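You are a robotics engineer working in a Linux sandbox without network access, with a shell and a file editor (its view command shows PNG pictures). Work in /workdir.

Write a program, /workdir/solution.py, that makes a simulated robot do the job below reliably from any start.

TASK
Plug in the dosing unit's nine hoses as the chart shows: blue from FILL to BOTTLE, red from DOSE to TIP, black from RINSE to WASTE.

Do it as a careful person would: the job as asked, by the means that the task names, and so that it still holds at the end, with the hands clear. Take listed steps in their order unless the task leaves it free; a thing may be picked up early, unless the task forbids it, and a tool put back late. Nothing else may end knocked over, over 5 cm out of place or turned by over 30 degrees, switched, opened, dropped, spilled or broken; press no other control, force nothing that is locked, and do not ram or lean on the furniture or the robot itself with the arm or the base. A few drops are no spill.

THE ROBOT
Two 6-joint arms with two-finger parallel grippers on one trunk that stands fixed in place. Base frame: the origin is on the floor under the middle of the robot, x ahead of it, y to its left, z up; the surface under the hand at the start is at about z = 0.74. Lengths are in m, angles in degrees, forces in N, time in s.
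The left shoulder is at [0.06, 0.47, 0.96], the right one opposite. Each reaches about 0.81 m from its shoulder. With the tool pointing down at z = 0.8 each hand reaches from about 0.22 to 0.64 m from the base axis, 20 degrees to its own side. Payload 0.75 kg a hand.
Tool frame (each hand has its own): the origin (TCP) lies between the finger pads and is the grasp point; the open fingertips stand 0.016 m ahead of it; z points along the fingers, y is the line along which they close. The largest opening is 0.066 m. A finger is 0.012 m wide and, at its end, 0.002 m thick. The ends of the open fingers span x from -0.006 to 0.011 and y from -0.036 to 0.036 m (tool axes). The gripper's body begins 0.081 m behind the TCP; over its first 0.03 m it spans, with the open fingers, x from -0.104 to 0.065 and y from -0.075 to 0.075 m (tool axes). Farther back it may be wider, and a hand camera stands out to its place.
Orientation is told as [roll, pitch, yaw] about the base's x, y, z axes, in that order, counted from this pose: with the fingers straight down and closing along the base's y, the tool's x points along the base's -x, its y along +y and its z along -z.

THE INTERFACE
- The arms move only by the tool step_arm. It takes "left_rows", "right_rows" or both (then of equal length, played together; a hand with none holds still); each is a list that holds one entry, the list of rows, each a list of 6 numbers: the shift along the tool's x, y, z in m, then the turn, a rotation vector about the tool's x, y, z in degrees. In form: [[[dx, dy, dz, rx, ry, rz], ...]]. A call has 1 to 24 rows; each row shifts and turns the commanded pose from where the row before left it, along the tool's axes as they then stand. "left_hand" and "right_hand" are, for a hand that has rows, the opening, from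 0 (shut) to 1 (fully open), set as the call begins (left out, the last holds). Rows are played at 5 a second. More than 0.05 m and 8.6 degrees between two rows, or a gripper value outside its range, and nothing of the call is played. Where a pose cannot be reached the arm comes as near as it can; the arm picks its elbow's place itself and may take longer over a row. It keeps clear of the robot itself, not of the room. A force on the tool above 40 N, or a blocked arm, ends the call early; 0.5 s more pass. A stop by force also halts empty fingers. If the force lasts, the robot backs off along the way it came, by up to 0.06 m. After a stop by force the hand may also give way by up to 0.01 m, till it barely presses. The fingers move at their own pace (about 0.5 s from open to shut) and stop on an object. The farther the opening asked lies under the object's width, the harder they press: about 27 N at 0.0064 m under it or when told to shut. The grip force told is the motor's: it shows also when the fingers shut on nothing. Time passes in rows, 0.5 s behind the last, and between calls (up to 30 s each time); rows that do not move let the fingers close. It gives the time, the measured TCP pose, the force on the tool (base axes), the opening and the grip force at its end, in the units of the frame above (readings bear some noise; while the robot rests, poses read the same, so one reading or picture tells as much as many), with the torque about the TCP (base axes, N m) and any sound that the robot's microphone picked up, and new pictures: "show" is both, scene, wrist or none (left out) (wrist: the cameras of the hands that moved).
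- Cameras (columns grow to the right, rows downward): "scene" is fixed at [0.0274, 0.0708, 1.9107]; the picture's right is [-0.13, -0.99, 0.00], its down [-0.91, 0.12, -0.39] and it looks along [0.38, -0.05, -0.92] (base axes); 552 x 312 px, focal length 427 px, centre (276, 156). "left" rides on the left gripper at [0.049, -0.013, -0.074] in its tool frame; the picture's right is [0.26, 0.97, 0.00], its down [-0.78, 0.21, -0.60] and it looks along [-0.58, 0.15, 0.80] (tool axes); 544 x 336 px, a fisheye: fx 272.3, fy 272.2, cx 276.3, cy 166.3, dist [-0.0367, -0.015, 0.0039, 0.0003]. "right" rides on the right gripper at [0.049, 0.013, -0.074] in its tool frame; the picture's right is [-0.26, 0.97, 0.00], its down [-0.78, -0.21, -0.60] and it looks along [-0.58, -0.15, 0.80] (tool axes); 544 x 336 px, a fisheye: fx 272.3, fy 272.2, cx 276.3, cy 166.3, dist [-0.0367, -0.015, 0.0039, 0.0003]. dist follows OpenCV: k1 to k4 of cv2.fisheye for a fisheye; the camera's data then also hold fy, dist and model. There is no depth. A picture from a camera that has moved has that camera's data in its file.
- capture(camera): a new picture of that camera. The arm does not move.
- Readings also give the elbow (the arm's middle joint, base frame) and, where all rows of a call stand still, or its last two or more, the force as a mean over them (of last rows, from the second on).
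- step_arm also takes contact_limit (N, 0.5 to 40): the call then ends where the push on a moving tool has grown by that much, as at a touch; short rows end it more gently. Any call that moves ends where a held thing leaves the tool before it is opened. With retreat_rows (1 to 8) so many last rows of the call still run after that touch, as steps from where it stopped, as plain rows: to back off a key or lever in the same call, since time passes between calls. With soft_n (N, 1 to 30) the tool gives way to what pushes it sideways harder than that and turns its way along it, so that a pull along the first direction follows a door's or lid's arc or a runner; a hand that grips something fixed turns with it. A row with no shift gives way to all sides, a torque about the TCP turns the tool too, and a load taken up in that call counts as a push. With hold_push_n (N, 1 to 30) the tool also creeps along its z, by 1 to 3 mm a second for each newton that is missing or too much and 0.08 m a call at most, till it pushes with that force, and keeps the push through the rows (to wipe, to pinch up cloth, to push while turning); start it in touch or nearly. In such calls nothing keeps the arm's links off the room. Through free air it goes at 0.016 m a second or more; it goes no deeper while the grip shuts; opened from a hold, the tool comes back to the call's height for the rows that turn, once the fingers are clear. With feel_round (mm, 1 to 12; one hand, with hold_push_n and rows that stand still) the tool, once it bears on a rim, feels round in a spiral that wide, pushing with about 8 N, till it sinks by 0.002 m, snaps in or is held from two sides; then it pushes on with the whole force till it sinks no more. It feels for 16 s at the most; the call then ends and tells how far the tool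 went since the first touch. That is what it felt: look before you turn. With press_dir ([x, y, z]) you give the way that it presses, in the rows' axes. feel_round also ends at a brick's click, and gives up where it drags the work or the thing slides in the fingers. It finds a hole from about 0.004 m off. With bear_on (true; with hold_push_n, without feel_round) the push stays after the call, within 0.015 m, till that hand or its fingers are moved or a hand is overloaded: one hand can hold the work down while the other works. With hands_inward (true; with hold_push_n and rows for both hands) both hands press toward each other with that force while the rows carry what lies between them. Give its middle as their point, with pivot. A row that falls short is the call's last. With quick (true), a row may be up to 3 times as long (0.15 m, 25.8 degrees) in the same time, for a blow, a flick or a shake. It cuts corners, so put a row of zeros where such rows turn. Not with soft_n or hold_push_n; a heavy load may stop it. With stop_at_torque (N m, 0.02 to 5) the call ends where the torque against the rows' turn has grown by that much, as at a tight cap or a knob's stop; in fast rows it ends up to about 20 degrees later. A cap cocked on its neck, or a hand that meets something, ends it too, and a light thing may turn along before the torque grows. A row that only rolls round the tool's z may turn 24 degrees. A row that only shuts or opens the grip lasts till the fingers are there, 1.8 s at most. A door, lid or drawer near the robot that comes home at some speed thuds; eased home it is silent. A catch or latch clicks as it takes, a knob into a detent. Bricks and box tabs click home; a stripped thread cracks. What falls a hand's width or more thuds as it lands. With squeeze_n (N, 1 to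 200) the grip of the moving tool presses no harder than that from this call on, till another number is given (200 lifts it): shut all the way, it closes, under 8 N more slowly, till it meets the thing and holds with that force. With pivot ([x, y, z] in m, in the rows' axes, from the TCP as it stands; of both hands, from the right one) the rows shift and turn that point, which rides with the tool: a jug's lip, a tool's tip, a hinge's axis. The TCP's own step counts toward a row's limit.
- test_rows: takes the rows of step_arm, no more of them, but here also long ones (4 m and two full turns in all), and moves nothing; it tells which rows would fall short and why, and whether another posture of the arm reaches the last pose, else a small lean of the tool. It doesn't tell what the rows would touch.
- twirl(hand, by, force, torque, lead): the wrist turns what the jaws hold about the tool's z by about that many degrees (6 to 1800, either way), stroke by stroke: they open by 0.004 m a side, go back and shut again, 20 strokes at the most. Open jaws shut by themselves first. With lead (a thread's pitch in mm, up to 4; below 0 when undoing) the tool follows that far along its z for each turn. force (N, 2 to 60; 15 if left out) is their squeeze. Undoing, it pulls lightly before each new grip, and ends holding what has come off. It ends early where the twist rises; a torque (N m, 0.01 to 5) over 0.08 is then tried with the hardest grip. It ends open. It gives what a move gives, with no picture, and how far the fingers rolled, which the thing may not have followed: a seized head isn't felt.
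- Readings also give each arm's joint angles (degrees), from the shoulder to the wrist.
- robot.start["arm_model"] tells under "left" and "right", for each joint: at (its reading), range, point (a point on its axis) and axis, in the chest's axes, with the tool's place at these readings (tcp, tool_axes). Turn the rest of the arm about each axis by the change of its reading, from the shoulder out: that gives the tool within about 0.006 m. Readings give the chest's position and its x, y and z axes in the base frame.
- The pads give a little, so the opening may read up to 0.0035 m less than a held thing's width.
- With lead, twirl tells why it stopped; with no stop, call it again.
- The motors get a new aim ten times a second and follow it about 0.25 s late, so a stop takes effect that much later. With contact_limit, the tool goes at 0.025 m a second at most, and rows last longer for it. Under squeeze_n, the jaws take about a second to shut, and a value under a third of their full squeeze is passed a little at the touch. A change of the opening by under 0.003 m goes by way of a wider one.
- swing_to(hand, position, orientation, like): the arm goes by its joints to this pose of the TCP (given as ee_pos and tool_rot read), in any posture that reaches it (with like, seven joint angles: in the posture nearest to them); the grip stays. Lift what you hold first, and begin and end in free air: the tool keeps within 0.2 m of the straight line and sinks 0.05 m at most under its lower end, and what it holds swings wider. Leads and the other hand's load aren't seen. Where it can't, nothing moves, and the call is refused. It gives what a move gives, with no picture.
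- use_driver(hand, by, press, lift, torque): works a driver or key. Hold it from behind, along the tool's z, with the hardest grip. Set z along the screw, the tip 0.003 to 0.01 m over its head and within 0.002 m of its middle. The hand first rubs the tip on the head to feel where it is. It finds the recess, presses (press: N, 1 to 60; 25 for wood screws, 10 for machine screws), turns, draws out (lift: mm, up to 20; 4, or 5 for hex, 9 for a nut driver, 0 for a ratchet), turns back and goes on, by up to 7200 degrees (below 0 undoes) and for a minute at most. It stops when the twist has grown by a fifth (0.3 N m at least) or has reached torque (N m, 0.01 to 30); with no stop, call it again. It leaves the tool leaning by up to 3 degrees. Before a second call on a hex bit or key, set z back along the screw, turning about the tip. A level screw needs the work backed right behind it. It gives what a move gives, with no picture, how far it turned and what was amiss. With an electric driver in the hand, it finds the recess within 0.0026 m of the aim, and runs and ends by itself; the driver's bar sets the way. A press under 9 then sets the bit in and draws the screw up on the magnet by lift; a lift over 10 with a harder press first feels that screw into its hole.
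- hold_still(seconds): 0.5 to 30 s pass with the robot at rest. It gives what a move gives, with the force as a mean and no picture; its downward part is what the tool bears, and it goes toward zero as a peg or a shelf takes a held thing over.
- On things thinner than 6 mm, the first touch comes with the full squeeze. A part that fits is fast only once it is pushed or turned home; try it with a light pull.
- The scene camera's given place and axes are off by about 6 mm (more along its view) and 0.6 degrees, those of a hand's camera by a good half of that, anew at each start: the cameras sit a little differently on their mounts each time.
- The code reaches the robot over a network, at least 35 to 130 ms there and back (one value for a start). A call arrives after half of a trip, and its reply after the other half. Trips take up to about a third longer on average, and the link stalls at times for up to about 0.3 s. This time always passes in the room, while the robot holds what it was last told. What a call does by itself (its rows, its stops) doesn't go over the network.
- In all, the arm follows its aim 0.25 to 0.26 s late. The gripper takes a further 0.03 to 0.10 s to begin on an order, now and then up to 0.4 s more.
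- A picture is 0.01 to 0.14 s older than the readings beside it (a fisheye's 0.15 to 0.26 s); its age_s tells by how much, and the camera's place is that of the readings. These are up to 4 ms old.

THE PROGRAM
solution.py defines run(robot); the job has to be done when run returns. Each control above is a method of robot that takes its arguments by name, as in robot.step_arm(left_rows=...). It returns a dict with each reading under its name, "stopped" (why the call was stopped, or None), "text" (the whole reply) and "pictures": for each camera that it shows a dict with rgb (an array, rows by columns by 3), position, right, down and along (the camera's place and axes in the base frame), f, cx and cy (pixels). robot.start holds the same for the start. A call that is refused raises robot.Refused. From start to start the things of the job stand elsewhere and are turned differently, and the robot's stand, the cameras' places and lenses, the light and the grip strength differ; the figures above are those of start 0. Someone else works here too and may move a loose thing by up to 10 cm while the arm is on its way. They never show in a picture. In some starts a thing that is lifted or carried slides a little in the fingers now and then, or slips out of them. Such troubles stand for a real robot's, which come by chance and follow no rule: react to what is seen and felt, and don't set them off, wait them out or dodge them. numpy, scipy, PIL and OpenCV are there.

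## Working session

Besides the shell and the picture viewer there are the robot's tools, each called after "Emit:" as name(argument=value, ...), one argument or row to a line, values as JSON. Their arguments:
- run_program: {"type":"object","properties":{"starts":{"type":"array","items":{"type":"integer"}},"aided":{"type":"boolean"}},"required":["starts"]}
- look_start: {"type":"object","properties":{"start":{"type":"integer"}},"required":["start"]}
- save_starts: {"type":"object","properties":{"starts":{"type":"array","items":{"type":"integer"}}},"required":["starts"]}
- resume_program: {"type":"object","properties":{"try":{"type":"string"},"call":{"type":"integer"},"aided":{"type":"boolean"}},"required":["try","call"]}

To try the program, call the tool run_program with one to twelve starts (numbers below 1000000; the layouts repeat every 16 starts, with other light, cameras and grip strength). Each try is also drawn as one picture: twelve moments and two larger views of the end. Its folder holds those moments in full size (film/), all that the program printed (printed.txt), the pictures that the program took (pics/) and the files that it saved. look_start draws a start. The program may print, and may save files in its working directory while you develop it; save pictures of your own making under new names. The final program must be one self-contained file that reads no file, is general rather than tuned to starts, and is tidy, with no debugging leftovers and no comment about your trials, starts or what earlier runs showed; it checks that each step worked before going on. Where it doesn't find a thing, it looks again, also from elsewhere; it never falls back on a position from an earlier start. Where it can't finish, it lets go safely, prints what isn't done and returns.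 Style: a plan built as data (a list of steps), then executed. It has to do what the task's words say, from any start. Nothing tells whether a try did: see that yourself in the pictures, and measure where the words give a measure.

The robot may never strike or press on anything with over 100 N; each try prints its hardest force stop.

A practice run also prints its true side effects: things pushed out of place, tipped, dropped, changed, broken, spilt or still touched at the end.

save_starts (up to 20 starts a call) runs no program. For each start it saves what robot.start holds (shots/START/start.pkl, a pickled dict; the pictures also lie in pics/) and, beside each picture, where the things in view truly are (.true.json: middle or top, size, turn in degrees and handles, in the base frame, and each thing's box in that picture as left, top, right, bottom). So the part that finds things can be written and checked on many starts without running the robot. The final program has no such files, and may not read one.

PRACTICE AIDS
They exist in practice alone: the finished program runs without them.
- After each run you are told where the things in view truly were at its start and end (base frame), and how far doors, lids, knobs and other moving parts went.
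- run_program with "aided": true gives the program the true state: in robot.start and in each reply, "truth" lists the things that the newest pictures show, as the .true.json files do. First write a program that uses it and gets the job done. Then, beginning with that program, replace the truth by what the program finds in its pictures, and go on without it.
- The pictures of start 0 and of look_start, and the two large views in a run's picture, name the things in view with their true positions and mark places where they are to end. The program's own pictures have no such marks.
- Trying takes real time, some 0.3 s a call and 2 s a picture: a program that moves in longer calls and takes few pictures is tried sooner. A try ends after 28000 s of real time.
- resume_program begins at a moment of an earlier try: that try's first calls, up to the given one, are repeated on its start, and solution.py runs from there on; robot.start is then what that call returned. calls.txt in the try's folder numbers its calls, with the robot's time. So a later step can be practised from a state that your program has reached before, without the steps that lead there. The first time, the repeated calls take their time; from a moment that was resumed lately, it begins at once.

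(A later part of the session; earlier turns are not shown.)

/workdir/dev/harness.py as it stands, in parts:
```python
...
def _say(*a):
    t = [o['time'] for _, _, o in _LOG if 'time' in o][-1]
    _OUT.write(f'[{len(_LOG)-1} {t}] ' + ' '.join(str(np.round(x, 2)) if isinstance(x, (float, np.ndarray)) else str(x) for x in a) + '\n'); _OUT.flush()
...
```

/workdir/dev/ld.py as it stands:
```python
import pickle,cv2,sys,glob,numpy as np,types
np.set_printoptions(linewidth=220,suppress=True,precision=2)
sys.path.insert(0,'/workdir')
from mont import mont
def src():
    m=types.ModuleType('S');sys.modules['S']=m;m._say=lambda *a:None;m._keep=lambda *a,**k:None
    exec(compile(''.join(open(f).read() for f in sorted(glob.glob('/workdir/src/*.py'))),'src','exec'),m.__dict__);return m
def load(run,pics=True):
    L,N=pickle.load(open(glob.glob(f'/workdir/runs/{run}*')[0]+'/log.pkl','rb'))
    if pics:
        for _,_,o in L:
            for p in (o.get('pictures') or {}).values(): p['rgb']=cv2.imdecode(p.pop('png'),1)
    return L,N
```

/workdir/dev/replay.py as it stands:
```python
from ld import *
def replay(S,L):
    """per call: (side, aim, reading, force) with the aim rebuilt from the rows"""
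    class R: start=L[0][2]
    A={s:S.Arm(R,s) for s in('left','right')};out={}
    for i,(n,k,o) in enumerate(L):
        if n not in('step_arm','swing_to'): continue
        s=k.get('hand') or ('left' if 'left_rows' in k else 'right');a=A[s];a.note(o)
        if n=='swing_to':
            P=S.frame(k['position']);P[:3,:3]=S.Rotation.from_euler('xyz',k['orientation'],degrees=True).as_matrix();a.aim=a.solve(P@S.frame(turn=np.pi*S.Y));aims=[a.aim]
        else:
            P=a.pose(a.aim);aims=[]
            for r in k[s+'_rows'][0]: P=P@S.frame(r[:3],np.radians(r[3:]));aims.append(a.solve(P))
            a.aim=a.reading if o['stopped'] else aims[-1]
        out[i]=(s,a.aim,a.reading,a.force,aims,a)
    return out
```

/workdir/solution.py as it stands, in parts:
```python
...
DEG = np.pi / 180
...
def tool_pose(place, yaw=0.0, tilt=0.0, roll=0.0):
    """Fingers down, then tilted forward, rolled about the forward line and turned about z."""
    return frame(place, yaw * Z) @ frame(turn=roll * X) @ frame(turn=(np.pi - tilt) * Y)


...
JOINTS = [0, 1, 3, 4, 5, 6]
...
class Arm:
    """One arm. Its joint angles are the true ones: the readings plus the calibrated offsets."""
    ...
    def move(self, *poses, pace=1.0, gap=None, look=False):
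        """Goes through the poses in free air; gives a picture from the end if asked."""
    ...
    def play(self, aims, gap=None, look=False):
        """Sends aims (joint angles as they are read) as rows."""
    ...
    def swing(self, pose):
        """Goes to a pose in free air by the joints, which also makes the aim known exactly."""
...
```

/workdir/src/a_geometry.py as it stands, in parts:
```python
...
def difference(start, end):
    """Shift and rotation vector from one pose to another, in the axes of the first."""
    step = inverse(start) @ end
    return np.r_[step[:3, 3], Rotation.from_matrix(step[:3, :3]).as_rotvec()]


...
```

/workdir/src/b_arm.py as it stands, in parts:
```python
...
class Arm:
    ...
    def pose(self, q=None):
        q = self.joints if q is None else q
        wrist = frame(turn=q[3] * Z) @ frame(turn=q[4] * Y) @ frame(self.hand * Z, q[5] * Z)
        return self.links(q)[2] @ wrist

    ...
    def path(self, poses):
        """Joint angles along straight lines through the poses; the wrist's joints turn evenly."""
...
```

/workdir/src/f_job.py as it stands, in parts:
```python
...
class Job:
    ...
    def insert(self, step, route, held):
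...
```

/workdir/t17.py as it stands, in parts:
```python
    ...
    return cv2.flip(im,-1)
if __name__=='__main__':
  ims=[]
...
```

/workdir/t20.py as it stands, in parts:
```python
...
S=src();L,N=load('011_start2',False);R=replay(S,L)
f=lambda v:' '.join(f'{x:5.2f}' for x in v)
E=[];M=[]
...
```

```bash
cd /workdir && cat runs/008_start0/printed.txt | cut -c1-330; cat runs/009_start0/printed.txt | cut -c1-230 | head -120; sed -n 1,30p dev/e3.py | cut -c1-260
```

```text
1 right  t 46.5 p [ 404.7 -223.8  783.9] err [10.1  0.4 -3.1] [-1.2  1.7  0.5] lag [ 0.9  -1.94  2.32 -3.81 -2.35  5.71] F [-0.8, -1.3, -1.1] gap 0.013 stopped in row 3 (right hand): it sank and bears again, or is held from two sides; the commanded pose is now the measured one ['the right tool went since the first touch: [0.0051
time: 46.5
left_ee_pos: [0.3961, 0.4695, 1.091]
left_tool_rot: [0.0, 0.8, 0.1]
left_ft_force: [-0.1, -0.1, 0.3]
left_mean force: [0.09, -0.11, 0.07]
left_ft_torque: [-0.01, 0.01, 0.02]
left_finger_gap: 0.066
left_finger_force: 0.1
left_joint angles: [0.1, -3.6, 0.0, 88.4, 0.0, 96.1, 0.1]
left_elbow: [0.1001, 0.4701, 1.263]
right_ee_pos: [0.4055, -0.2337, 0.7838]
right_tool_rot: [-0.3, -16.6, -2.4]
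right_ft_force: [-0.8, -1.3, -1.1]
right_mean force: [-12.86, -6.04, 2.92]
right_ft_torque: [0.16, -0.1, 0.11]
right_finger_gap: 0.013
right_finger_force: 27.2
right_joint angles: [39.7, 25.4, 0.0, 114.7, -23.2, 29.7, 61.3]
right_elbow: [0.2001, -0.353, 1.205]
right joints allow a turn about the tool's z of: [110.0, -230.0]
the right tool went since the first touch: [0.0051, -0.0005, -0.0013]
chest position: [0.0001, 0.0001, 0.96]
chest axes: [[1.0, 0.0, 0.0], [0.0, 1.0, 0.0], [0.0, 0.0, 1.0]]
stopped in row 3 (right hand): it sank and bears again, or is held from two sides; the commanded pose is now the measured one
   nose [ 4.56  0.24 -4.31]
held [ 1.15  1.16 10.78] [11.45 -2.54 -0.79] 0.64 [0.52 0.15 0.75 0.9  0.79 0.31]
   truth [0.409, -0.225, 0.772]
2 right  t 47.9 p [ 404.7 -223.7  784. ] err [10.1  0.5 -3. ] [-1.2  1.7  0.4] lag [ 0.87 -1.94  2.35 -3.8  -2.41  5.59] F [-1.1, 1.4, 0.2] gap 0.013  []
   nose [ 4.56  0.29 -4.2 ]
   truth [0.409, -0.225, 0.772]
3 right  t 49.3 p [ 403.7 -223.2  783.5] err [ 9.   1.  -3.5] [-0.9  1.9  0.2] lag [ 0.88 -1.92  2.22 -4.32 -2.19  5.84] F [0.3, 0.6, -0.2] gap 0.027  []
   truth [0.408, -0.225, 0.773]
1 right  t 42.8 p [ 396.9 -224.4  786.9] err [ 2.2 -0.2 -0.1] [-0.  -0.4 -0.2] lag [-0.24 -0.34 -0.87  0.05  0.17 -0.32] F [-2.6, -2.4, 1.9] gap 0.013  []
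   nose [-2.78 -0.4  -0.48] [ 0.04 -0.19  0.3 ]
   truth [0.402, -0.226, 0.775]
2 right  t 43.7 p [ 398.2 -224.3  787.5] err [ 3.5 -0.2  0.5] [ 0.  -0.5  0. ] lag [-0.24 -0.21 -1.06  0.01  0.26 -0.3 ] F [-6.0, -5.2, 1.6] gap 0.013  []
   nose [-1.48 -0.26  0.17] [-0.04 -0.09  0.07]
   truth [0.403, -0.226, 0.775]
3 right  t 44.5 p [ 398.9 -224.   787.9] err [4.3 0.2 0.9] [-0.1 -0.4 -0.2] lag [-0.4  -0.08 -1.08 -0.23 -0.1  -0.46] F [-8.7, -6.2, 2.4] gap 0.013  []
   nose [-0.74 -0.04  0.54] [ 0.06 -0.18  0.32]
   truth [0.404, -0.225, 0.775]
held [-0.24  0.57 14.13] [-0.06 -1.01 -0.02] 0.73 [0.3  0.1  0.51 0.82 0.49 0.24]
4 right  t 45.4 p [ 400.1 -223.6  787.3] err [5.5 0.6 0.3] [-0.3 -0.4 -0. ] lag [-0.61 -0.15 -0.91 -0.24 -0.61 -0.54] F [-9.8, -7.3, 6.1] gap 0.013  []
   nose [ 0.48  0.39 -0.06] [ 0.35 -0.17  0.12]
   truth [0.405, -0.225, 0.775]
5 right  t 46.2 p [ 400.5 -223.9  787.3] err [5.9 0.3 0.3] [-0.5 -0.3  0.6] lag [-0.77 -0.17 -0.98 -0.42 -0.8   0.12] F [-10.7, -5.8, 5.7] gap 0.013  []
   nose [ 0.84  0.33 -0.13] [ 0.47 -0.28 -0.54]
   truth [0.406, -0.225, 0.775]
6 right  t 47.1 p [ 401.9 -223.6  787.2] err [7.2 0.6 0.2] [ 0.  -0.5 -0.2] lag [-0.9  -0.27 -1.02 -0.24 -0.72 -0.67] F [-8.1, -3.8, 5.0] gap 0.013  []
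   nose [ 2.24  0.33 -0.13] [-0.02 -0.08  0.28]
   truth [0.407, -0.225, 0.775]
held [-0.    0.5  13.66] [-0.07 -1.57 -0.41] 0.76 [0.37 0.11 0.58 0.86 0.69 0.29]
7 right  t 48.0 p [ 402.2 -223.7  787.1] err [7.5 0.5 0.1] [ 0.  -0.5 -0.1] lag [-1.09 -0.27 -1.26 -0.01 -0.63 -1.2 ] F [-10.3, -5.2, 4.9] gap 0.013  []
   nose [ 2.54  0.28 -0.24] [-0.02 -0.08  0.18]
   truth [0.407, -0.225, 0.775]
8 right  t 48.8 p [ 402.5 -223.7  787.2] err [7.9 0.5 0.2] [ 0.  -0.5  0.4] lag [-1.21 -0.22 -1.55  0.06 -0.38 -1.08] F [-11.3, -4.2, 4.7] gap 0.013  []
   nose [ 2.9   0.5  -0.15] [-0.   -0.09 -0.31]
   truth [0.408, -0.225, 0.775]
9 right  t 49.7 p [ 403.3 -223.8  787.2] err [8.7 0.4 0.2] [ 0.  -0.5  0.5] lag [-1.3  -0.22 -1.74  0.05 -0.17 -0.91] F [-14.4, -6.6, 4.0] gap 0.013  []
   nose [ 3.7   0.43 -0.16] [ 0.   -0.09 -0.41]
   truth [0.408, -0.225, 0.775]
held [-0.1   0.53 13.85] [-0.26 -2.5  -0.39] 0.73 [0.3  0.1  0.51 0.85 0.71 0.28]
10 right  t 50.5 p [ 404.4 -223.8  787.4] err [9.8 0.4 0.4] [-0.2 -0.4  0.4] lag [-1.44 -0.29 -1.69 -0.1  -0.36 -0.65] F [-13.9, -7.6, 4.7] gap 0.013  []
   nose [4.74 0.41 0.01] [ 0.2  -0.18 -0.33]
   truth [0.409, -0.225, 0.775]
11 right  t 51.4 p [ 406.1 -223.8  787.3] err [11.5  0.4  0.3] [-0.  -0.3  0.4] lag [-1.39 -0.39 -1.62 -0.62 -0.32  0.03] F [-14.3, -6.6, 2.5] gap 0.013  []
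   nose [ 6.41  0.4  -0.15] [ 0.03 -0.28 -0.29]
   truth [0.411, -0.225, 0.775]
12 right  t 52.2 p [ 406.9 -223.8  787.2] err [12.2  0.4  0.2] [ 0.1 -0.5  0.1] lag [-1.53 -0.4  -1.84 -0.41 -0.11 -0.42] F [-12.5, -5.3, 2.0] gap 0.013  ['heard: snap']
   nose [ 7.24  0.27 -0.15] [-0.08 -0.08 -0.03]
   truth [0.412, -0.225, 0.775]
held [ 0.14  0.64 13.61] [ 0.65 -1.43 -0.38] 0.73 [0.33 0.1  0.54 0.82 0.67 0.28]
13 right  t 53.1 p [ 407.7 -223.6  787.3] err [13.1  0.6  0.3] [-0.  -0.5  0.2] lag [-1.68 -0.42 -1.96 -0.3  -0.07 -0.6 ] F [-15.4, -6.5, 0.6] gap 0.013  []
   nose [ 8.05  0.46 -0.05] [ 0.02 -0.08 -0.1 ]
   truth [0.413, -0.225, 0.775]
14 right  t 54.0 p [ 407.8 -223.5  787.3] err [13.2  0.7  0.3] [-0.1 -0.3  0.2] lag [-1.87 -0.43 -2.04 -0.58 -0.23 -0.4 ] F [-19.0, -7.7, 3.3] gap 0.013  []
   nose [ 8.14  0.6  -0.14] [ 0.13 -0.27 -0.15]
   truth [0.413, -0.225, 0.775]
15 right  t 54.9 p [ 408.  -223.4  787.4] err [13.4  0.8  0.4] [-0.3 -0.1  0.1] lag [-2.1  -0.54 -1.83 -1.26 -0.85  0.05] F [-21.1, -7.3, 5.4] gap 0.013  []
   nose [ 8.26  0.58 -0.18] [ 0.33 -0.55  0.04]
   truth [0.413, -0.225, 0.775]
held [ 0.2   0.35 13.61] [ 0.11 -1.39 -0.42] 0.73 [0.31 0.12 0.54 0.94 0.77 0.33]
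16 right  t 55.8 p [ 409.  -223.5  787.6] err [14.3  0.7  0.6] [-0.2 -0.3 -0.1] lag [-2.26 -0.62 -1.76 -1.4  -1.16 -0.1 ] F [-19.7, -4.8, 5.6] gap 0.013  []
   nose [9.29 0.38 0.13] [ 0.23 -0.35  0.2 ]
   truth [0.413, -0.225, 0.776]
17 right  t 56.6 p [ 409.2 -223.5  787.5] err [14.5  0.7  0.5] [-0.2 -0.3  0. ] lag [-2.47 -0.62 -1.81 -1.59 -1.44 -0.11] F [-22.6, -8.1, 6.5] gap 0.013  []
   nose [9.48 0.43 0.02] [ 0.23 -0.36  0.1 ]
   truth [0.413, -0.225, 0.776]
18 right  t 57.5 p [ 411.7 -223.2  787.7] err [17.   1.   0.7] [ 0.2 -0.5 -0. ] lag [-2.4  -0.69 -1.79 -1.68 -1.13 -0.16] F [-20.7, -5.7, 6.1] gap 0.013  []
   nose [12.05  0.8   0.35] [-0.24 -0.07  0.12]
   truth [0.413, -0.225, 0.776]
held [ 1.64  0.77 10.33] [-2.18  1.33 -1.66] 0.42 [0.78 0.16 1.12 1.03 0.73 0.44]
19 right  t 58.4 p [ 412.1 -223.3  787.7] err [17.4  0.9  0.7] [ 0.1 -0.6  0.5] lag [-2.58 -0.56 -2.12 -1.49 -0.84 -0.2 ] F [-23.5, -7.2, 4.6] gap 0.013  []
   nose [12.44  0.92  0.39] [-0.14  0.02 -0.35]
   truth [0.413, -0.225, 0.776]
20 right  t 59.2 p [ 412.5 -223.4  787.7] err [17.8  0.7  0.7] [ 0.1 -0.7  0.4] lag [-2.78 -0.43 -2.47 -1.11 -0.54 -0.68] F [-24.3, -9.3, 6.1] gap 0.013  []
   nose [12.86  0.7   0.44] [-0.14  0.12 -0.26]
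   truth [0.413, -0.225, 0.776]
21 right  t 60.0 p [ 413.8 -223.5  787.6] err [19.1  0.7  0.6] [-0.3 -0.6  0.3] lag [-3.   -0.54 -2.28 -0.99 -1.02 -0.76] F [-25.4, -8.4, 4.1] gap 0.013  []
   nose [14.14  0.49  0.27] [ 0.34 -0.06 -0.17]
   truth [0.413, -0.225, 0.776]
held [4.67 1.5  8.95] [ 2.07 -2.46  0.85] 0.47 [0.34 0.14 0.63 0.95 1.51 0.49]
22 right  t 60.9 p [ 415.1 -223.2  787.3] err [20.5  1.   0.3] [-0.2 -0.6  0.2] lag [-3.14 -0.62 -2.27 -0.89 -1.04 -0.88] F [-22.3, -5.9, 4.6] gap 0.013  []
   nose [15.51  0.82 -0.04] [ 0.16 -0.06 -0.13]
   truth [0.413, -0.225, 0.776]
time: 60.9
left_ee_pos: [0.3961, 0.4695, 1.091]
left_tool_rot: [0.0, 0.8, 0.1]
left_ft_force: [0.6, 0.9, 0.8]
left_ft_torque: [-0.04, 0.01, 0.01]
left_finger_gap: 0.066
left_finger_force: 0.1
left_joint angles: [0.1, -3.6, 0.0, 88.4, 0.0, 96.1, 0.1]
left_elbow: [0.1001, 0.4701, 1.263]
right_ee_pos: [0.4162, -0.2338, 0.7871]
right_tool_rot: [0.7, -18.9, -3.0]
right_ft_force: [-22.3, -5.9, 4.6]
right_ft_torque: [-0.11, 0.26, -0.04]
right_finger_gap: 0.013
right_finger_force: 27.2
right_joint angles: [39.1, 25.4, 0.0, 114.5, -26.3, 28.0, 64.0]
right_elbow: [0.201, -0.355, 1.206]
right joints allow a turn about the tool's z of: [110.0, -240.0]
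chest position: [-0.0003, -0.0, 0.96]
chest axes: [[1.0, 0.0, 0.0004], [0.0, 1.0, 0.0001], [-0.0004, -0.0001, 1.0]]
23 right  t 61.8 p [ 416.  -223.3  787.3] err [21.4  0.9  0.3] [-0.2 -0.6  0.3] lag [-3.21 -0.57 -2.54 -0.66 -0.86 -1.11] F [-26.5, -8.9, 5.1] gap 0.013  []
   nose [16.41  0.75 -0.05] [ 0.17 -0.06 -0.23]
   truth [0.413, -0.225, 0.776]
held [-0.38  1.53 12.39] [ 8.27 -1.86  1.11] 0.46 [0.72 0.14 0.78 0.99 2.53 0.82]
24 right  t 62.8 p [ 416.1 -223.7  787.4] err [ 0.  -0.4  0.1] [-0.   0.1 -0.2] lag [ 0.05 -0.99 -0.36 -0.18 -0.13  0.03] F [1.8, 1.7, 0.2] gap 0.013  []
(array([0.02, 0.  , 0.  ]), array([ 0., -0., -0.]))
25 right  t 63.6 p [ 415.9 -223.9  787.3] err [-0.1 -0.6  0. ] [ 0.1 -0.3 -0.2] lag [ 0.27 -1.04 -0.15  0.26  0.04 -0.2 ] F [5.4, 4.8, 1.1] gap 0.013  []
   nose [16.34  0.06  0.1 ] [0.05 0.23 0.02]
   truth [0.413, -0.225, 0.776]
26 right  t 64.4 p [ 415.7 -224.   787.3] err [-0.3 -0.7  0. ] [ 0.3 -0.6 -0.4] lag [ 0.53 -1.07  0.11  0.4   0.2  -0.21] F [8.0, 5.1, 0.2] gap 0.013  []
   nose [16.25 -0.05  0.25] [-0.15  0.52  0.13]
   truth [0.413, -0.225, 0.776]
27 right  t 65.2 p [ 415.6 -224.1  787.3] err [-0.5 -0.8  0. ] [ 0.6 -0.9 -0.4] lag [ 0.84 -1.08  0.3   0.49  0.48 -0.14] F [11.8, 5.0, -1.5] gap 0.013  []
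   nose [16.13 -0.12  0.38] [-0.45  0.8   0.21]
   truth [0.413, -0.225, 0.776]
28 right  t 66.1 p [ 415.2 -224.2  787.3] err [-0.8 -0.9  0. ] [ 0.7 -1.  -0.5] lag [ 1.13 -1.14  0.68  0.21  0.41  0.36] F [14.0, 7.3, -3.2] gap 0.013  []
   nose [15.83 -0.2   0.43] [-0.55  0.9   0.26]
   truth [0.413, -0.225, 0.776]
29 right  t 66.9 p [ 413.2 -224.2  787.3] err [-2.8 -0.9  0. ] [ 0.8 -1.  -0.3] lag [ 1.26 -1.03  0.72  0.06  0.5   0.75] F [15.1, 6.6, -2.5] gap 0.013  []
   nose [13.8  -0.06  0.47] [-0.66  0.98  0.12]
   truth [0.411, -0.225, 0.776]
30 right  t 68.0 p [ 406.1 -224.   786.2] err [-9.9 -0.7 -1.1] [ 0.7 -0.8 -0.6] lag [ 0.81 -0.77  0.24  0.2   0.25 -0.03] F [5.4, 1.4, 1.9] gap 0.013  ['heard: pop']
   nose [ 6.66 -0.01 -0.72] [-0.52  0.78  0.37]
   truth [0.404, -0.225, 0.775]
31 right  t 68.8 p [ 407.3 -221.2  787.1] err [-8.7  2.1 -0.2] [-0.3  0.2  0.4] lag [-1.09 -0.44 -1.48  0.51 -0.06 -1.13] F [-11.0, -6.8, 3.5] gap 0.013  []
(array([ 0.01,  0.  , -0.  ]), array([ 0.01, -0.  , -0.01]))
32 right  t 70.2 p [ 413.8 -224.7  788.4] err [-2.3 -1.4  1.1] [ 0.2  0.1 -0.2] lag [ 0.01 -0.5  -1.02 -0.19  0.15 -0.14] F [-4.3, -3.6, 1.3] gap 0.026  []
def run(robot):
    x,a=resumed(robot,'007_start0',19,'right')
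    try:
        g=np.array([0,.0006,.0139]);Rg=rpy(0,-20.5,0).T;U=(yawR(np.radians(.45)),np.array([.4248,-.0733,.7743]));S=U[1]+U[0]@sockets()[8]
        R=U[0]@Rg.T;ax=U[0][:,0]
        def nose():
            P,Rt=a.true();return U[0].T@(P+Rt@(g+Rg[:,0]*.0215)-S),Rot.from_matrix(R@Rt.T).as_rotvec()
        def step(dp,dr=np.zeros(3),**k):
            p,Rc=a.true(a.qc);q=a.K.ik(p+dp,Rot.from_rotvec(dr).as_matrix()@Rc,a.qc+a.off)-a.off
            o=a.play([q],**k);print('   nose',nose()[0]*1000,np.degrees(nose()[1]));truthplug(o,S);return o
        for i in range(22):
            n,r=nose();ff=np.array([.002,0,.0006 if n[0]>-.0005 else 0])
            o=step(ff-n*[0,1,1],r*.7,show='wrist' if i%3==2 else None)
            if i%3==2: inhand(a,o,'blue',g,Rg)
            if 'click' in o['text'] or o['right_ft_force'][0]<-33: break
        print(o['text'])
        o=step(np.array([.002,0,.0006]),show='wrist');inhand(a,o,'blue',g,Rg)
        p,Rt=a.true();a.qd=a.q()
        a.line(p,Rt,show='wrist',ff=np.radians([0,-1,-.4,0,0,0]));print(nose())
        for i in range(6): o=step(np.array([-.003,0,-.001]))
        a.line(p,Rt,show='wrist',ff=np.radians([0,-1,-.4,0,0,0]));print(nose())
        o=a.play([a.qc]*3,hand=.4,show='wrist');truthplug(o,S)
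    finally:
        x.save(); pickle.dump(x.cm,open('cm.pkl','wb'))
```

```bash
cd /workdir && cat > t21.py <<'E'
import sys;sys.path.insert(0,'dev')
from replay import *
S=src()
def jac6(arm,q):
    P=arm.pose(q);J=np.zeros((6,6))
    for j in range(6):
        d=S.difference(P,arm.pose(q+1e-6*np.eye(6)[j]))/1e-6
        J[:,j]=np.r_[P[:3,:3]@d[:3],P[:3,:3]@d[3:]]
    return J
if __name__=='__main__':
    L,N=load(sys.argv[1],False);R=replay(S,L);a,b=map(int,sys.argv[2:4])
    f=lambda v:' '.join(f'{x:5.2f}' for x in v)
    for i in range(a,b):
        if i not in R: continue
        s,aim,q,F,aims,arm=R[i];o=L[i][2]
        raw=np.radians(o[s+'_joint angles'])[S.JOINTS]*arm.senses
        T=np.array(o[s+'_ft_torque']);tau=-jac6(arm,raw).T@np.r_[F,T]
        print(i,len(aims),'raw',' '.join(f'{x:6.1f}' for x in raw/S.DEG),'| lag',f((aim-raw)/S.DEG),'| tau',f(tau),'| T',T, '| e',f(S.difference(arm.pose(q),arm.pose(aim))*[1e3,1e3,1e3,57.3,57.3,57.3]))
E
python3 t21.py 011_start5 42 93
```

```text
42 16 raw  -62.5   51.6   63.9   20.5   50.0  -76.6 | lag  0.34 -0.39 -0.64 -0.03 -0.41  0.24 | tau -0.24 -0.13 -1.98  0.20 -1.63  0.04 | T [0.13 0.1  0.08] | e -7.74 -4.78 -5.11  1.16 -0.59 -0.33
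43 2 raw  -59.9   53.4   59.5   14.1   53.0  -70.4 | lag  0.09 -0.20 -1.30 -0.08  0.47  0.14 | tau -0.56 -1.00 -3.18  0.07 -2.23 -0.01 | T [-0.13 -0.1  -0.04] | e -5.59 -6.04 -6.67  0.86 -0.40 -0.29
44 1 raw  -60.3   54.1   58.0   13.5   54.5  -70.0 | lag -0.22 -0.64 -0.51  0.34 -0.15 -0.26 | tau -0.73 -0.91 -3.11  0.08 -2.26  0.02 | T [-0.15 -0.03 -0.02] | e -3.16 -6.64 -8.40  1.10 -0.71 -0.02
45 1 raw  -60.3   54.2   57.8   14.1   54.3  -70.2 | lag  0.24 -2.18  0.59  0.18 -0.59 -0.12 | tau  0.45  0.29  2.58 -0.07  2.03 -0.02 | T [0.16 0.1  0.02] | e -10.21 -6.05 -17.33  1.81 -1.08 -0.45
47 1 raw  -59.9   54.1   58.4   14.1   53.9  -70.2 | lag  0.22 -2.41  0.49  0.18 -0.57  0.16 | tau  1.11 -0.37  2.77  0.11  2.47  0.00 | T [0.15 0.08 0.04] | e -11.02 -7.73 -20.61  2.16 -1.16 -0.31
48 1 raw  -59.8   54.1   58.4   14.2   54.4  -70.1 | lag  0.07 -2.63  0.25 -0.01 -0.90  0.24 | tau -0.62 -2.47 -1.40 -0.02 -0.15  0.00 | T [-0.17 -0.11 -0.04] | e -12.00 -11.06 -23.70  2.81 -1.46 -0.28
49 1 raw  -59.8   54.0   58.4   13.9   53.9  -69.7 | lag -0.07 -2.62 -0.22  0.27 -0.41 -0.12 | tau -0.15 -2.36 -0.68  0.14  0.37  0.03 | T [-0.1   0.03  0.  ] | e -12.26 -12.46 -25.67  2.78 -1.62 -0.43
50 1 raw  -59.8   54.0   58.0   13.9   54.2  -69.7 | lag -0.14 -2.80  0.16  0.41 -0.70 -0.33 | tau -0.66 -2.48 -1.41 -0.01 -0.16 -0.00 | T [-0.18 -0.07 -0.05] | e -11.78 -12.34 -25.61  2.82 -1.70 -0.54
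51 1 raw  -59.8   54.0   58.0   14.1   54.2  -70.2 | lag -0.02 -2.70  0.06  0.27 -0.83  0.14 | tau  0.95 -2.58 -0.14  0.44  0.83  0.07 | T [0.11 0.17 0.09] | e -12.53 -12.44 -24.68  2.95 -1.64 -0.19
52 1 raw  -59.8   53.9   58.0   14.1   54.2  -70.2 | lag -0.01 -2.56  0.12  0.23 -1.04  0.37 | tau  0.21 -2.26  0.16  0.21  0.91  0.05 | T [0.15 0.2  0.08] | e -12.31 -12.60 -23.89  3.06 -1.64  0.02
53 1 raw  -59.7   53.7   58.6   14.0   53.3  -70.1 | lag -0.10 -2.30 -0.41  0.28 -0.36  0.49 | tau  0.82 -0.19  2.22  0.02  1.86  0.06 | T [ 0.23 -0.01  0.14] | e -11.63 -12.74 -23.57  2.60 -1.61  0.34
54 1 raw  -59.7   53.7   58.4   13.9   53.8  -69.2 | lag  0.04 -1.87 -1.02  0.35 -0.26  0.12 | tau -0.27 -5.12 -4.80  0.43 -2.05  0.00 | T [-0.13  0.02 -0.04] | e -13.39 -12.78 -21.82  2.55 -1.63 -0.24
55 1 raw  -59.7   53.7   58.2   13.8   54.1  -69.2 | lag  0.01 -1.64 -1.02  0.55 -0.45 -0.31 | tau -0.37 -4.77 -4.97  0.37 -2.36 -0.02 | T [-0.09  0.01 -0.05] | e -12.57 -12.61 -19.86  2.55 -1.83 -0.45
56 1 raw  -59.7   53.7   58.1   13.8   54.1  -69.6 | lag  0.12 -1.17 -1.41  0.68 -0.48 -0.10 | tau -0.30 -3.83 -4.66  0.55 -2.67  0.10 | T [0.17 0.32 0.12] | e -13.82 -12.49 -17.23  2.47 -1.88 -0.21
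57 1 raw  -59.6   53.9   57.8   13.8   54.0  -69.7 | lag  0.16 -0.88 -1.64  0.74 -0.35  0.20 | tau -0.80 -4.21 -6.97  0.60 -4.40  0.16 | T [-0.06  0.16  0.13] | e -13.89 -12.10 -15.40  2.27 -1.93  0.08
58 1 raw  -59.5   54.5   56.8   14.2   54.8  -70.0 | lag  0.23 -1.16 -1.00  0.40 -1.03  0.87 | tau -0.88 -3.39 -7.04  0.60 -4.82  0.22 | T [-0.11  0.11  0.18] | e -13.34 -11.14 -14.38  2.58 -1.66  0.45
59 1 raw  -59.3   54.9   55.9   13.5   55.2  -70.0 | lag  0.32 -1.35 -0.25  0.71 -1.66  1.68 | tau  0.71  1.40 -1.46  0.36 -2.04  0.26 | T [0.31 0.08 0.36] | e -13.62 -9.63 -13.72  2.63 -1.87  1.43
60 1 raw  -59.3   55.0   56.0   13.5   55.0  -69.1 | lag  0.57 -1.54 -0.03  0.70 -1.87  1.76 | tau  0.67  0.19 -1.87  0.49 -1.86  0.31 | T [0.19 0.09 0.37] | e -15.85 -8.36 -13.50  2.66 -2.01  1.36
61 1 raw  -59.3   55.0   56.2   13.5   54.7  -68.5 | lag  0.80 -1.71  0.08  0.76 -1.86  1.50 | tau  1.00 -0.32 -1.99  0.61 -1.75  0.28 | T [0.21 0.15 0.34] | e -17.99 -7.00 -14.54  2.63 -2.13  0.96
62 1 raw  -59.2   55.0   56.4   13.5   54.4  -68.0 | lag  0.93 -1.96  0.13  0.83 -1.65  0.95 | tau  1.57  0.29 -0.99  0.56 -1.00  0.18 | T [0.1  0.01 0.22] | e -20.79 -5.71 -16.25  2.47 -2.23  0.25
63 1 raw  -59.2   55.0   56.5   13.5   54.3  -68.0 | lag  1.14 -2.22  0.11  0.92 -1.34  0.56 | tau  1.80  1.19  1.77  0.52  0.99  0.22 | T [0.17 0.17 0.26] | e -23.40 -4.40 -18.31  2.32 -2.35 -0.41
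64 1 raw  -59.2   54.9   56.5   13.5   54.3  -68.0 | lag  1.33 -2.38  0.12  1.02 -1.06  0.11 | tau  2.35 -0.40  1.01  0.69  1.20  0.10 | T [-0.15  0.04  0.05] | e -26.08 -3.17 -20.33  2.18 -2.47 -1.04
65 1 raw  -59.3   54.8   56.8   13.9   54.2  -68.2 | lag  1.63 -2.52 -0.22  0.72 -0.65 -0.14 | tau  2.31 -3.76 -2.26  1.00 -0.27  0.03 | T [-0.23  0.09 -0.05] | e -28.64 -2.24 -21.96  2.14 -2.38 -1.70
66 1 raw  -59.2   54.8   56.7   13.8   54.3  -68.0 | lag  1.75 -2.63 -0.34  0.70 -0.39 -0.65 | tau  2.44 -4.52 -1.97  0.88  0.28 -0.08 | T [-0.16  0.02 -0.14] | e -31.23 -1.57 -23.41  2.14 -2.37 -2.45
67 1 raw  -59.2   54.8   56.3   13.6   55.1  -68.4 | lag  1.96 -2.71 -0.22  0.78 -0.87 -0.62 | tau  2.58 -3.84 -2.26  0.98 -0.39 -0.03 | T [ 0.08  0.17 -0.03] | e -33.22 -1.35 -23.01  2.41 -2.56 -2.56
68 1 raw  -59.2   54.8   56.1   13.5   55.3  -68.6 | lag  2.14 -2.64 -0.13  0.88 -1.28 -0.54 | tau  2.38 -5.56 -4.84  1.08 -1.88 -0.06 | T [-0.06  0.03 -0.08] | e -34.72 -1.08 -21.80  2.69 -2.73 -2.56
69 2 raw  -59.3   54.7   56.7   13.9   54.4  -68.9 | lag  0.06 -1.28 -0.60 -0.15  0.38  0.19 | tau  0.77  1.74  3.78 -0.18  2.57 -0.05 | T [ 0.13 -0.01 -0.01] | e -7.56 -7.07 -14.85  1.31 -0.59 -0.32
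70 9 raw  -60.9   52.9   61.4   15.0   52.4  -71.1 | lag -0.25 -2.37  0.04  0.11 -0.23 -0.44 | tau  0.59  0.08  3.50 -0.08  2.78  0.02 | T [0.15 0.1  0.06] | e -8.14 -10.90 -22.02  2.21 -1.13 -0.54
71 1 raw  -60.1   52.6   60.9   15.8   51.4  -70.9 | lag -0.10 -2.25 -0.41  0.31 -0.20 -0.03 | tau  0.17 -0.61  2.76 -0.05  2.42  0.08 | T [0.08 0.13 0.09] | e -11.81 -12.02 -22.82  2.35 -1.45 -0.28
72 1 raw  -60.3   52.4   61.0   15.9   51.5  -70.3 | lag -0.38 -2.05  0.20  0.35 -0.30 -0.21 | tau  0.23 -0.78  1.21 -0.02  1.38 -0.03 | T [-0.13 -0.03 -0.07] | e -6.35 -10.42 -19.04  1.97 -1.19 -0.03
73 1 raw  -60.6   52.4   61.4   16.1   51.5  -70.3 | lag -0.25 -0.43 -0.06  0.25 -0.23 -0.49 | tau -0.03  1.54  1.36 -0.15  0.52  0.02 | T [0.04 0.   0.03] | e -0.32 -3.92 -4.60  0.60 -0.32 -0.11
75 1 raw  -60.6   53.3   60.6   15.3   52.1  -69.7 | lag  0.25 -0.42 -0.78 -0.29 -0.07  0.04 | tau -0.10 -1.27 -3.25  0.20 -2.13 -0.03 | T [-0.13 -0.11 -0.06] | e -6.31 -5.53 -6.84  1.13 -0.37 -0.55
76 1 raw  -60.2   53.5   59.4   14.3   52.9  -69.0 | lag  0.18 -0.66 -0.47 -0.02 -0.32 -0.12 | tau  0.15 -0.79 -3.09  0.22 -2.20 -0.05 | T [-0.13 -0.1  -0.08] | e -6.29 -5.28 -7.20  1.22 -0.57 -0.49
77 1 raw  -59.8   53.5   59.2   14.2   52.8  -69.0 | lag  0.07 -0.55 -0.56 -0.05 -0.30  0.19 | tau  0.09 -0.53 -1.99  0.13 -1.54 -0.03 | T [0.14 0.04 0.01] | e -5.63 -5.80 -7.36  1.22 -0.59 -0.19
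78 1 raw  -59.7   53.6   58.9   14.2   53.0  -69.0 | lag  0.14 -0.48 -0.68 -0.15 -0.37  0.66 | tau -0.57 -0.70 -3.69  0.09 -2.80  0.04 | T [-0.11 -0.15  0.03] | e -6.01 -6.04 -7.34  1.35 -0.58  0.19
79 1 raw  -59.6   54.1   57.9   13.9   53.8  -68.5 | lag  0.22 -0.76 -0.13 -0.02 -1.09  0.80 | tau -0.42 -0.14 -4.16  0.16 -3.48  0.06 | T [-0.07 -0.13  0.06] | e -7.15 -6.20 -7.48  1.73 -0.79  0.46
80 1 raw  -59.4   54.2   57.8   13.5   53.5  -67.9 | lag  0.20 -0.86 -0.07  0.33 -1.13  0.70 | tau  0.12  0.95 -1.36  0.22 -1.68  0.17 | T [0.2  0.11 0.23] | e -8.16 -6.16 -7.96  1.68 -1.07  0.57
81 1 raw  -59.4   54.2   57.8   13.5   53.5  -67.9 | lag  0.34 -0.87 -0.17  0.51 -1.21  0.91 | tau  0.29  0.34 -2.55  0.29 -2.36  0.17 | T [ 0.07 -0.05  0.21] | e -10.27 -5.94 -8.31  1.74 -1.30  0.74
82 1 raw  -59.4   54.2   57.7   13.5   53.6  -67.7 | lag  0.48 -0.88 -0.16  0.67 -1.38  0.93 | tau  0.16 -0.73 -5.10  0.55 -4.05  0.19 | T [-0.12 -0.02  0.17] | e -12.47 -5.78 -8.63  1.84 -1.56  0.71
83 1 raw  -59.3   54.3   57.7   13.7   53.5  -67.7 | lag  0.52 -1.01 -0.23  0.66 -1.40  0.99 | tau  0.66  0.08 -1.99  0.59 -1.87  0.27 | T [0.14 0.24 0.3 ] | e -13.42 -5.65 -9.21  1.90 -1.73  0.64
84 1 raw  -59.3   54.3   57.7   13.7   53.4  -67.6 | lag  0.66 -0.99 -0.38  0.78 -1.35  0.94 | tau  0.63  0.58 -2.19  0.52 -2.15  0.26 | T [0.04 0.09 0.28] | e -15.44 -5.50 -9.52  1.94 -1.84  0.49
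85 1 raw  -59.3   54.3   57.7   13.8   53.5  -67.5 | lag  0.82 -0.95 -0.60  0.72 -1.41  0.88 | tau  0.63 -1.46 -4.98  0.75 -3.62  0.21 | T [-0.16  0.04  0.17] | e -17.50 -5.39 -9.79  2.09 -1.98  0.37
86 1 raw  -59.2   54.3   57.7   13.8   53.3  -67.5 | lag  0.89 -0.92 -0.77  0.73 -1.27  0.94 | tau  1.23  1.00 -1.37  0.60 -1.71  0.28 | T [0.24 0.17 0.35] | e -18.94 -5.30 -10.31  2.04 -2.00  0.33
87 1 raw  -59.2   54.3   57.7   13.8   53.3  -67.5 | lag  1.06 -0.83 -1.13  0.68 -1.08  1.13 | tau  2.05 -0.41 -3.86  0.87 -3.11  0.21 | T [ 0.06 -0.06  0.25] | e -21.12 -5.15 -10.69  2.05 -2.05  0.27
88 1 raw  -59.2   54.3   57.7   13.7   53.3  -67.5 | lag  1.23 -0.74 -1.49  0.72 -0.88  1.32 | tau  1.27 -0.38 -3.49  0.68 -2.80  0.22 | T [-0.02 -0.07  0.24] | e -23.22 -4.97 -11.11  2.02 -2.12  0.12
89 1 raw  -59.2   54.4   57.4   13.5   53.7  -66.9 | lag  1.40 -0.75 -1.56  0.89 -1.06  0.82 | tau  1.15 -3.67 -7.16  1.08 -4.66  0.19 | T [-0.13  0.09  0.15] | e -25.34 -4.77 -11.51  2.18 -2.44 -0.36
90 1 raw  -59.2   54.5   57.2   13.5   53.8  -67.1 | lag  1.53 -0.86 -1.48  1.06 -1.26  0.70 | tau  1.56 -4.42 -8.41  1.30 -5.46  0.21 | T [-0.1   0.12  0.17] | e -27.47 -4.57 -11.95  2.35 -2.65 -0.54
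91 1 raw  -59.2   54.7   56.8   13.5   54.2  -67.1 | lag  1.68 -1.11 -1.11  1.17 -1.84  0.55 | tau  1.95 -4.20 -8.59  1.29 -5.71  0.18 | T [-0.04 -0.02  0.18] | e -29.48 -4.32 -12.48  2.63 -2.95 -0.67
92 1 raw  -59.2   54.7   56.7   13.6   54.2  -67.5 | lag  1.84 -1.24 -0.86  1.22 -2.23  0.84 | tau  0.91 -3.88 -8.39  1.23 -5.77  0.27 | T [-0.04  0.24  0.24] | e -31.37 -4.26 -13.13  2.91 -3.17 -0.46
```

```bash
cd /workdir && cat > dev/mkx.sh <<'E'
#!/bin/bash
cd /workdir; cat src/*.py $1 dev/harness.py > solution.py; echo "_STEPS = 99" >> solution.py; python3 -m py_compile solution.py
E
chmod +x dev/mkx.sh; cat > dev/x4.py <<'E'

def run(robot):
    arm = Arm(robot, "left")
    q0 = np.radians([-59.8, 44.0, 62.0, 14.0, 54.0, -70.0])
    arm.swing(tool_pose([0.34, 0.44, 1.08]))
    arm.move(tool_pose([0.34, 0.1, 0.98]), arm.pose(q0), gap=0.02)
    def seq(name, j, step, n, swing=False):
        _say("==", name)
        for sgn in (1, -1):
            for _ in range(n):
                aim = arm.aim.copy(); aim[j] += sgn * step * DEG
                if swing: arm.swing(arm.pose(aim))
                else: arm.play([aim])
                raw = np.radians(arm.reply["left_joint angles"])[JOINTS] * arm.senses
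                _say((arm.aim - q0) / DEG, (raw - q0) / DEG, (arm.reading - q0) / DEG, arm.force)
    seq("j6", 5, 0.15, 10)
    seq("j5", 4, 0.12, 12)
    seq("j1", 0, 0.08, 10)
    seq("j3", 2, -0.15, 14)
    seq("j2", 1, 0.2, 14)
    seq("j5 swing", 4, 0.12, 8, True)
    seq("j3 swing", 2, -0.15, 10, True)
E
dev/mkx.sh dev/x4.py
```

```text
(no output)
```

Emit:
run_program(
  starts=[0],
)

```text
start 0: the program ran to its end; ended at 138 s after 158 calls; force stops 0; side effects: none; picture: runs/012_start0/film.png
truly, at the start (base frame, m): blue hose middle [0.473, 0.152, 0.743]; blue hose plug middle [0.358, 0.118, 0.746], turned -178.0 degrees; blue hose plug middle [0.589, 0.186, 0.746], turned -144.0 degrees; blue hose middle [0.474, -0.379, 0.743]; blue hose plug middle [0.358, -0.349, 0.746], turned 132.0 degrees; blue hose plug middle [0.589, -0.415, 0.746], turned 164.0 degrees; blue hose middle [0.488, 0.309, 0.744]; blue hose plug middle [0.37, 0.285, 0.746], turned -137.0 degrees; blue hose plug middle [0.607, 0.322, 0.746], turned 175.0 degrees; red hose middle [0.355, -0.51, 0.743]; red hose plug middle [0.236, -0.531, 0.746], turned -177.0 degrees; red hose plug middle [0.473, -0.49, 0.746], turned -159.0 degrees; red hose middle [0.493, 0.313, 0.743]; red hose plug middle [0.396, 0.384, 0.746], turned 147.0 degrees; red hose plug middle [0.588, 0.239, 0.746], turned 163.0 degrees; red hose middle [0.457, -0.31, 0.743]
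truly, at the end (base frame, m): blue hose middle [0.473, 0.152, 0.743]; blue hose plug middle [0.358, 0.118, 0.746], turned -178.0 degrees; blue hose plug middle [0.589, 0.186, 0.746], turned -144.0 degrees; blue hose middle [0.474, -0.379, 0.743]; blue hose plug middle [0.358, -0.349, 0.746], turned 132.0 degrees; blue hose plug middle [0.589, -0.415, 0.746], turned 164.0 degrees; blue hose middle [0.488, 0.309, 0.744]; blue hose plug middle [0.37, 0.285, 0.746], turned -137.0 degrees; blue hose plug middle [0.607, 0.322, 0.746], turned 175.0 degrees; red hose middle [0.355, -0.51, 0.743]; red hose plug middle [0.236, -0.531, 0.746], turned -177.0 degrees; red hose plug middle [0.473, -0.49, 0.746], turned -159.0 degrees; red hose middle [0.493, 0.313, 0.743]; red hose plug middle [0.396, 0.384, 0.746], turned 147.0 degrees; red hose plug middle [0.588, 0.239, 0.746], turned 163.0 degrees; red hose middle [0.457, -0.31, 0.743]
```

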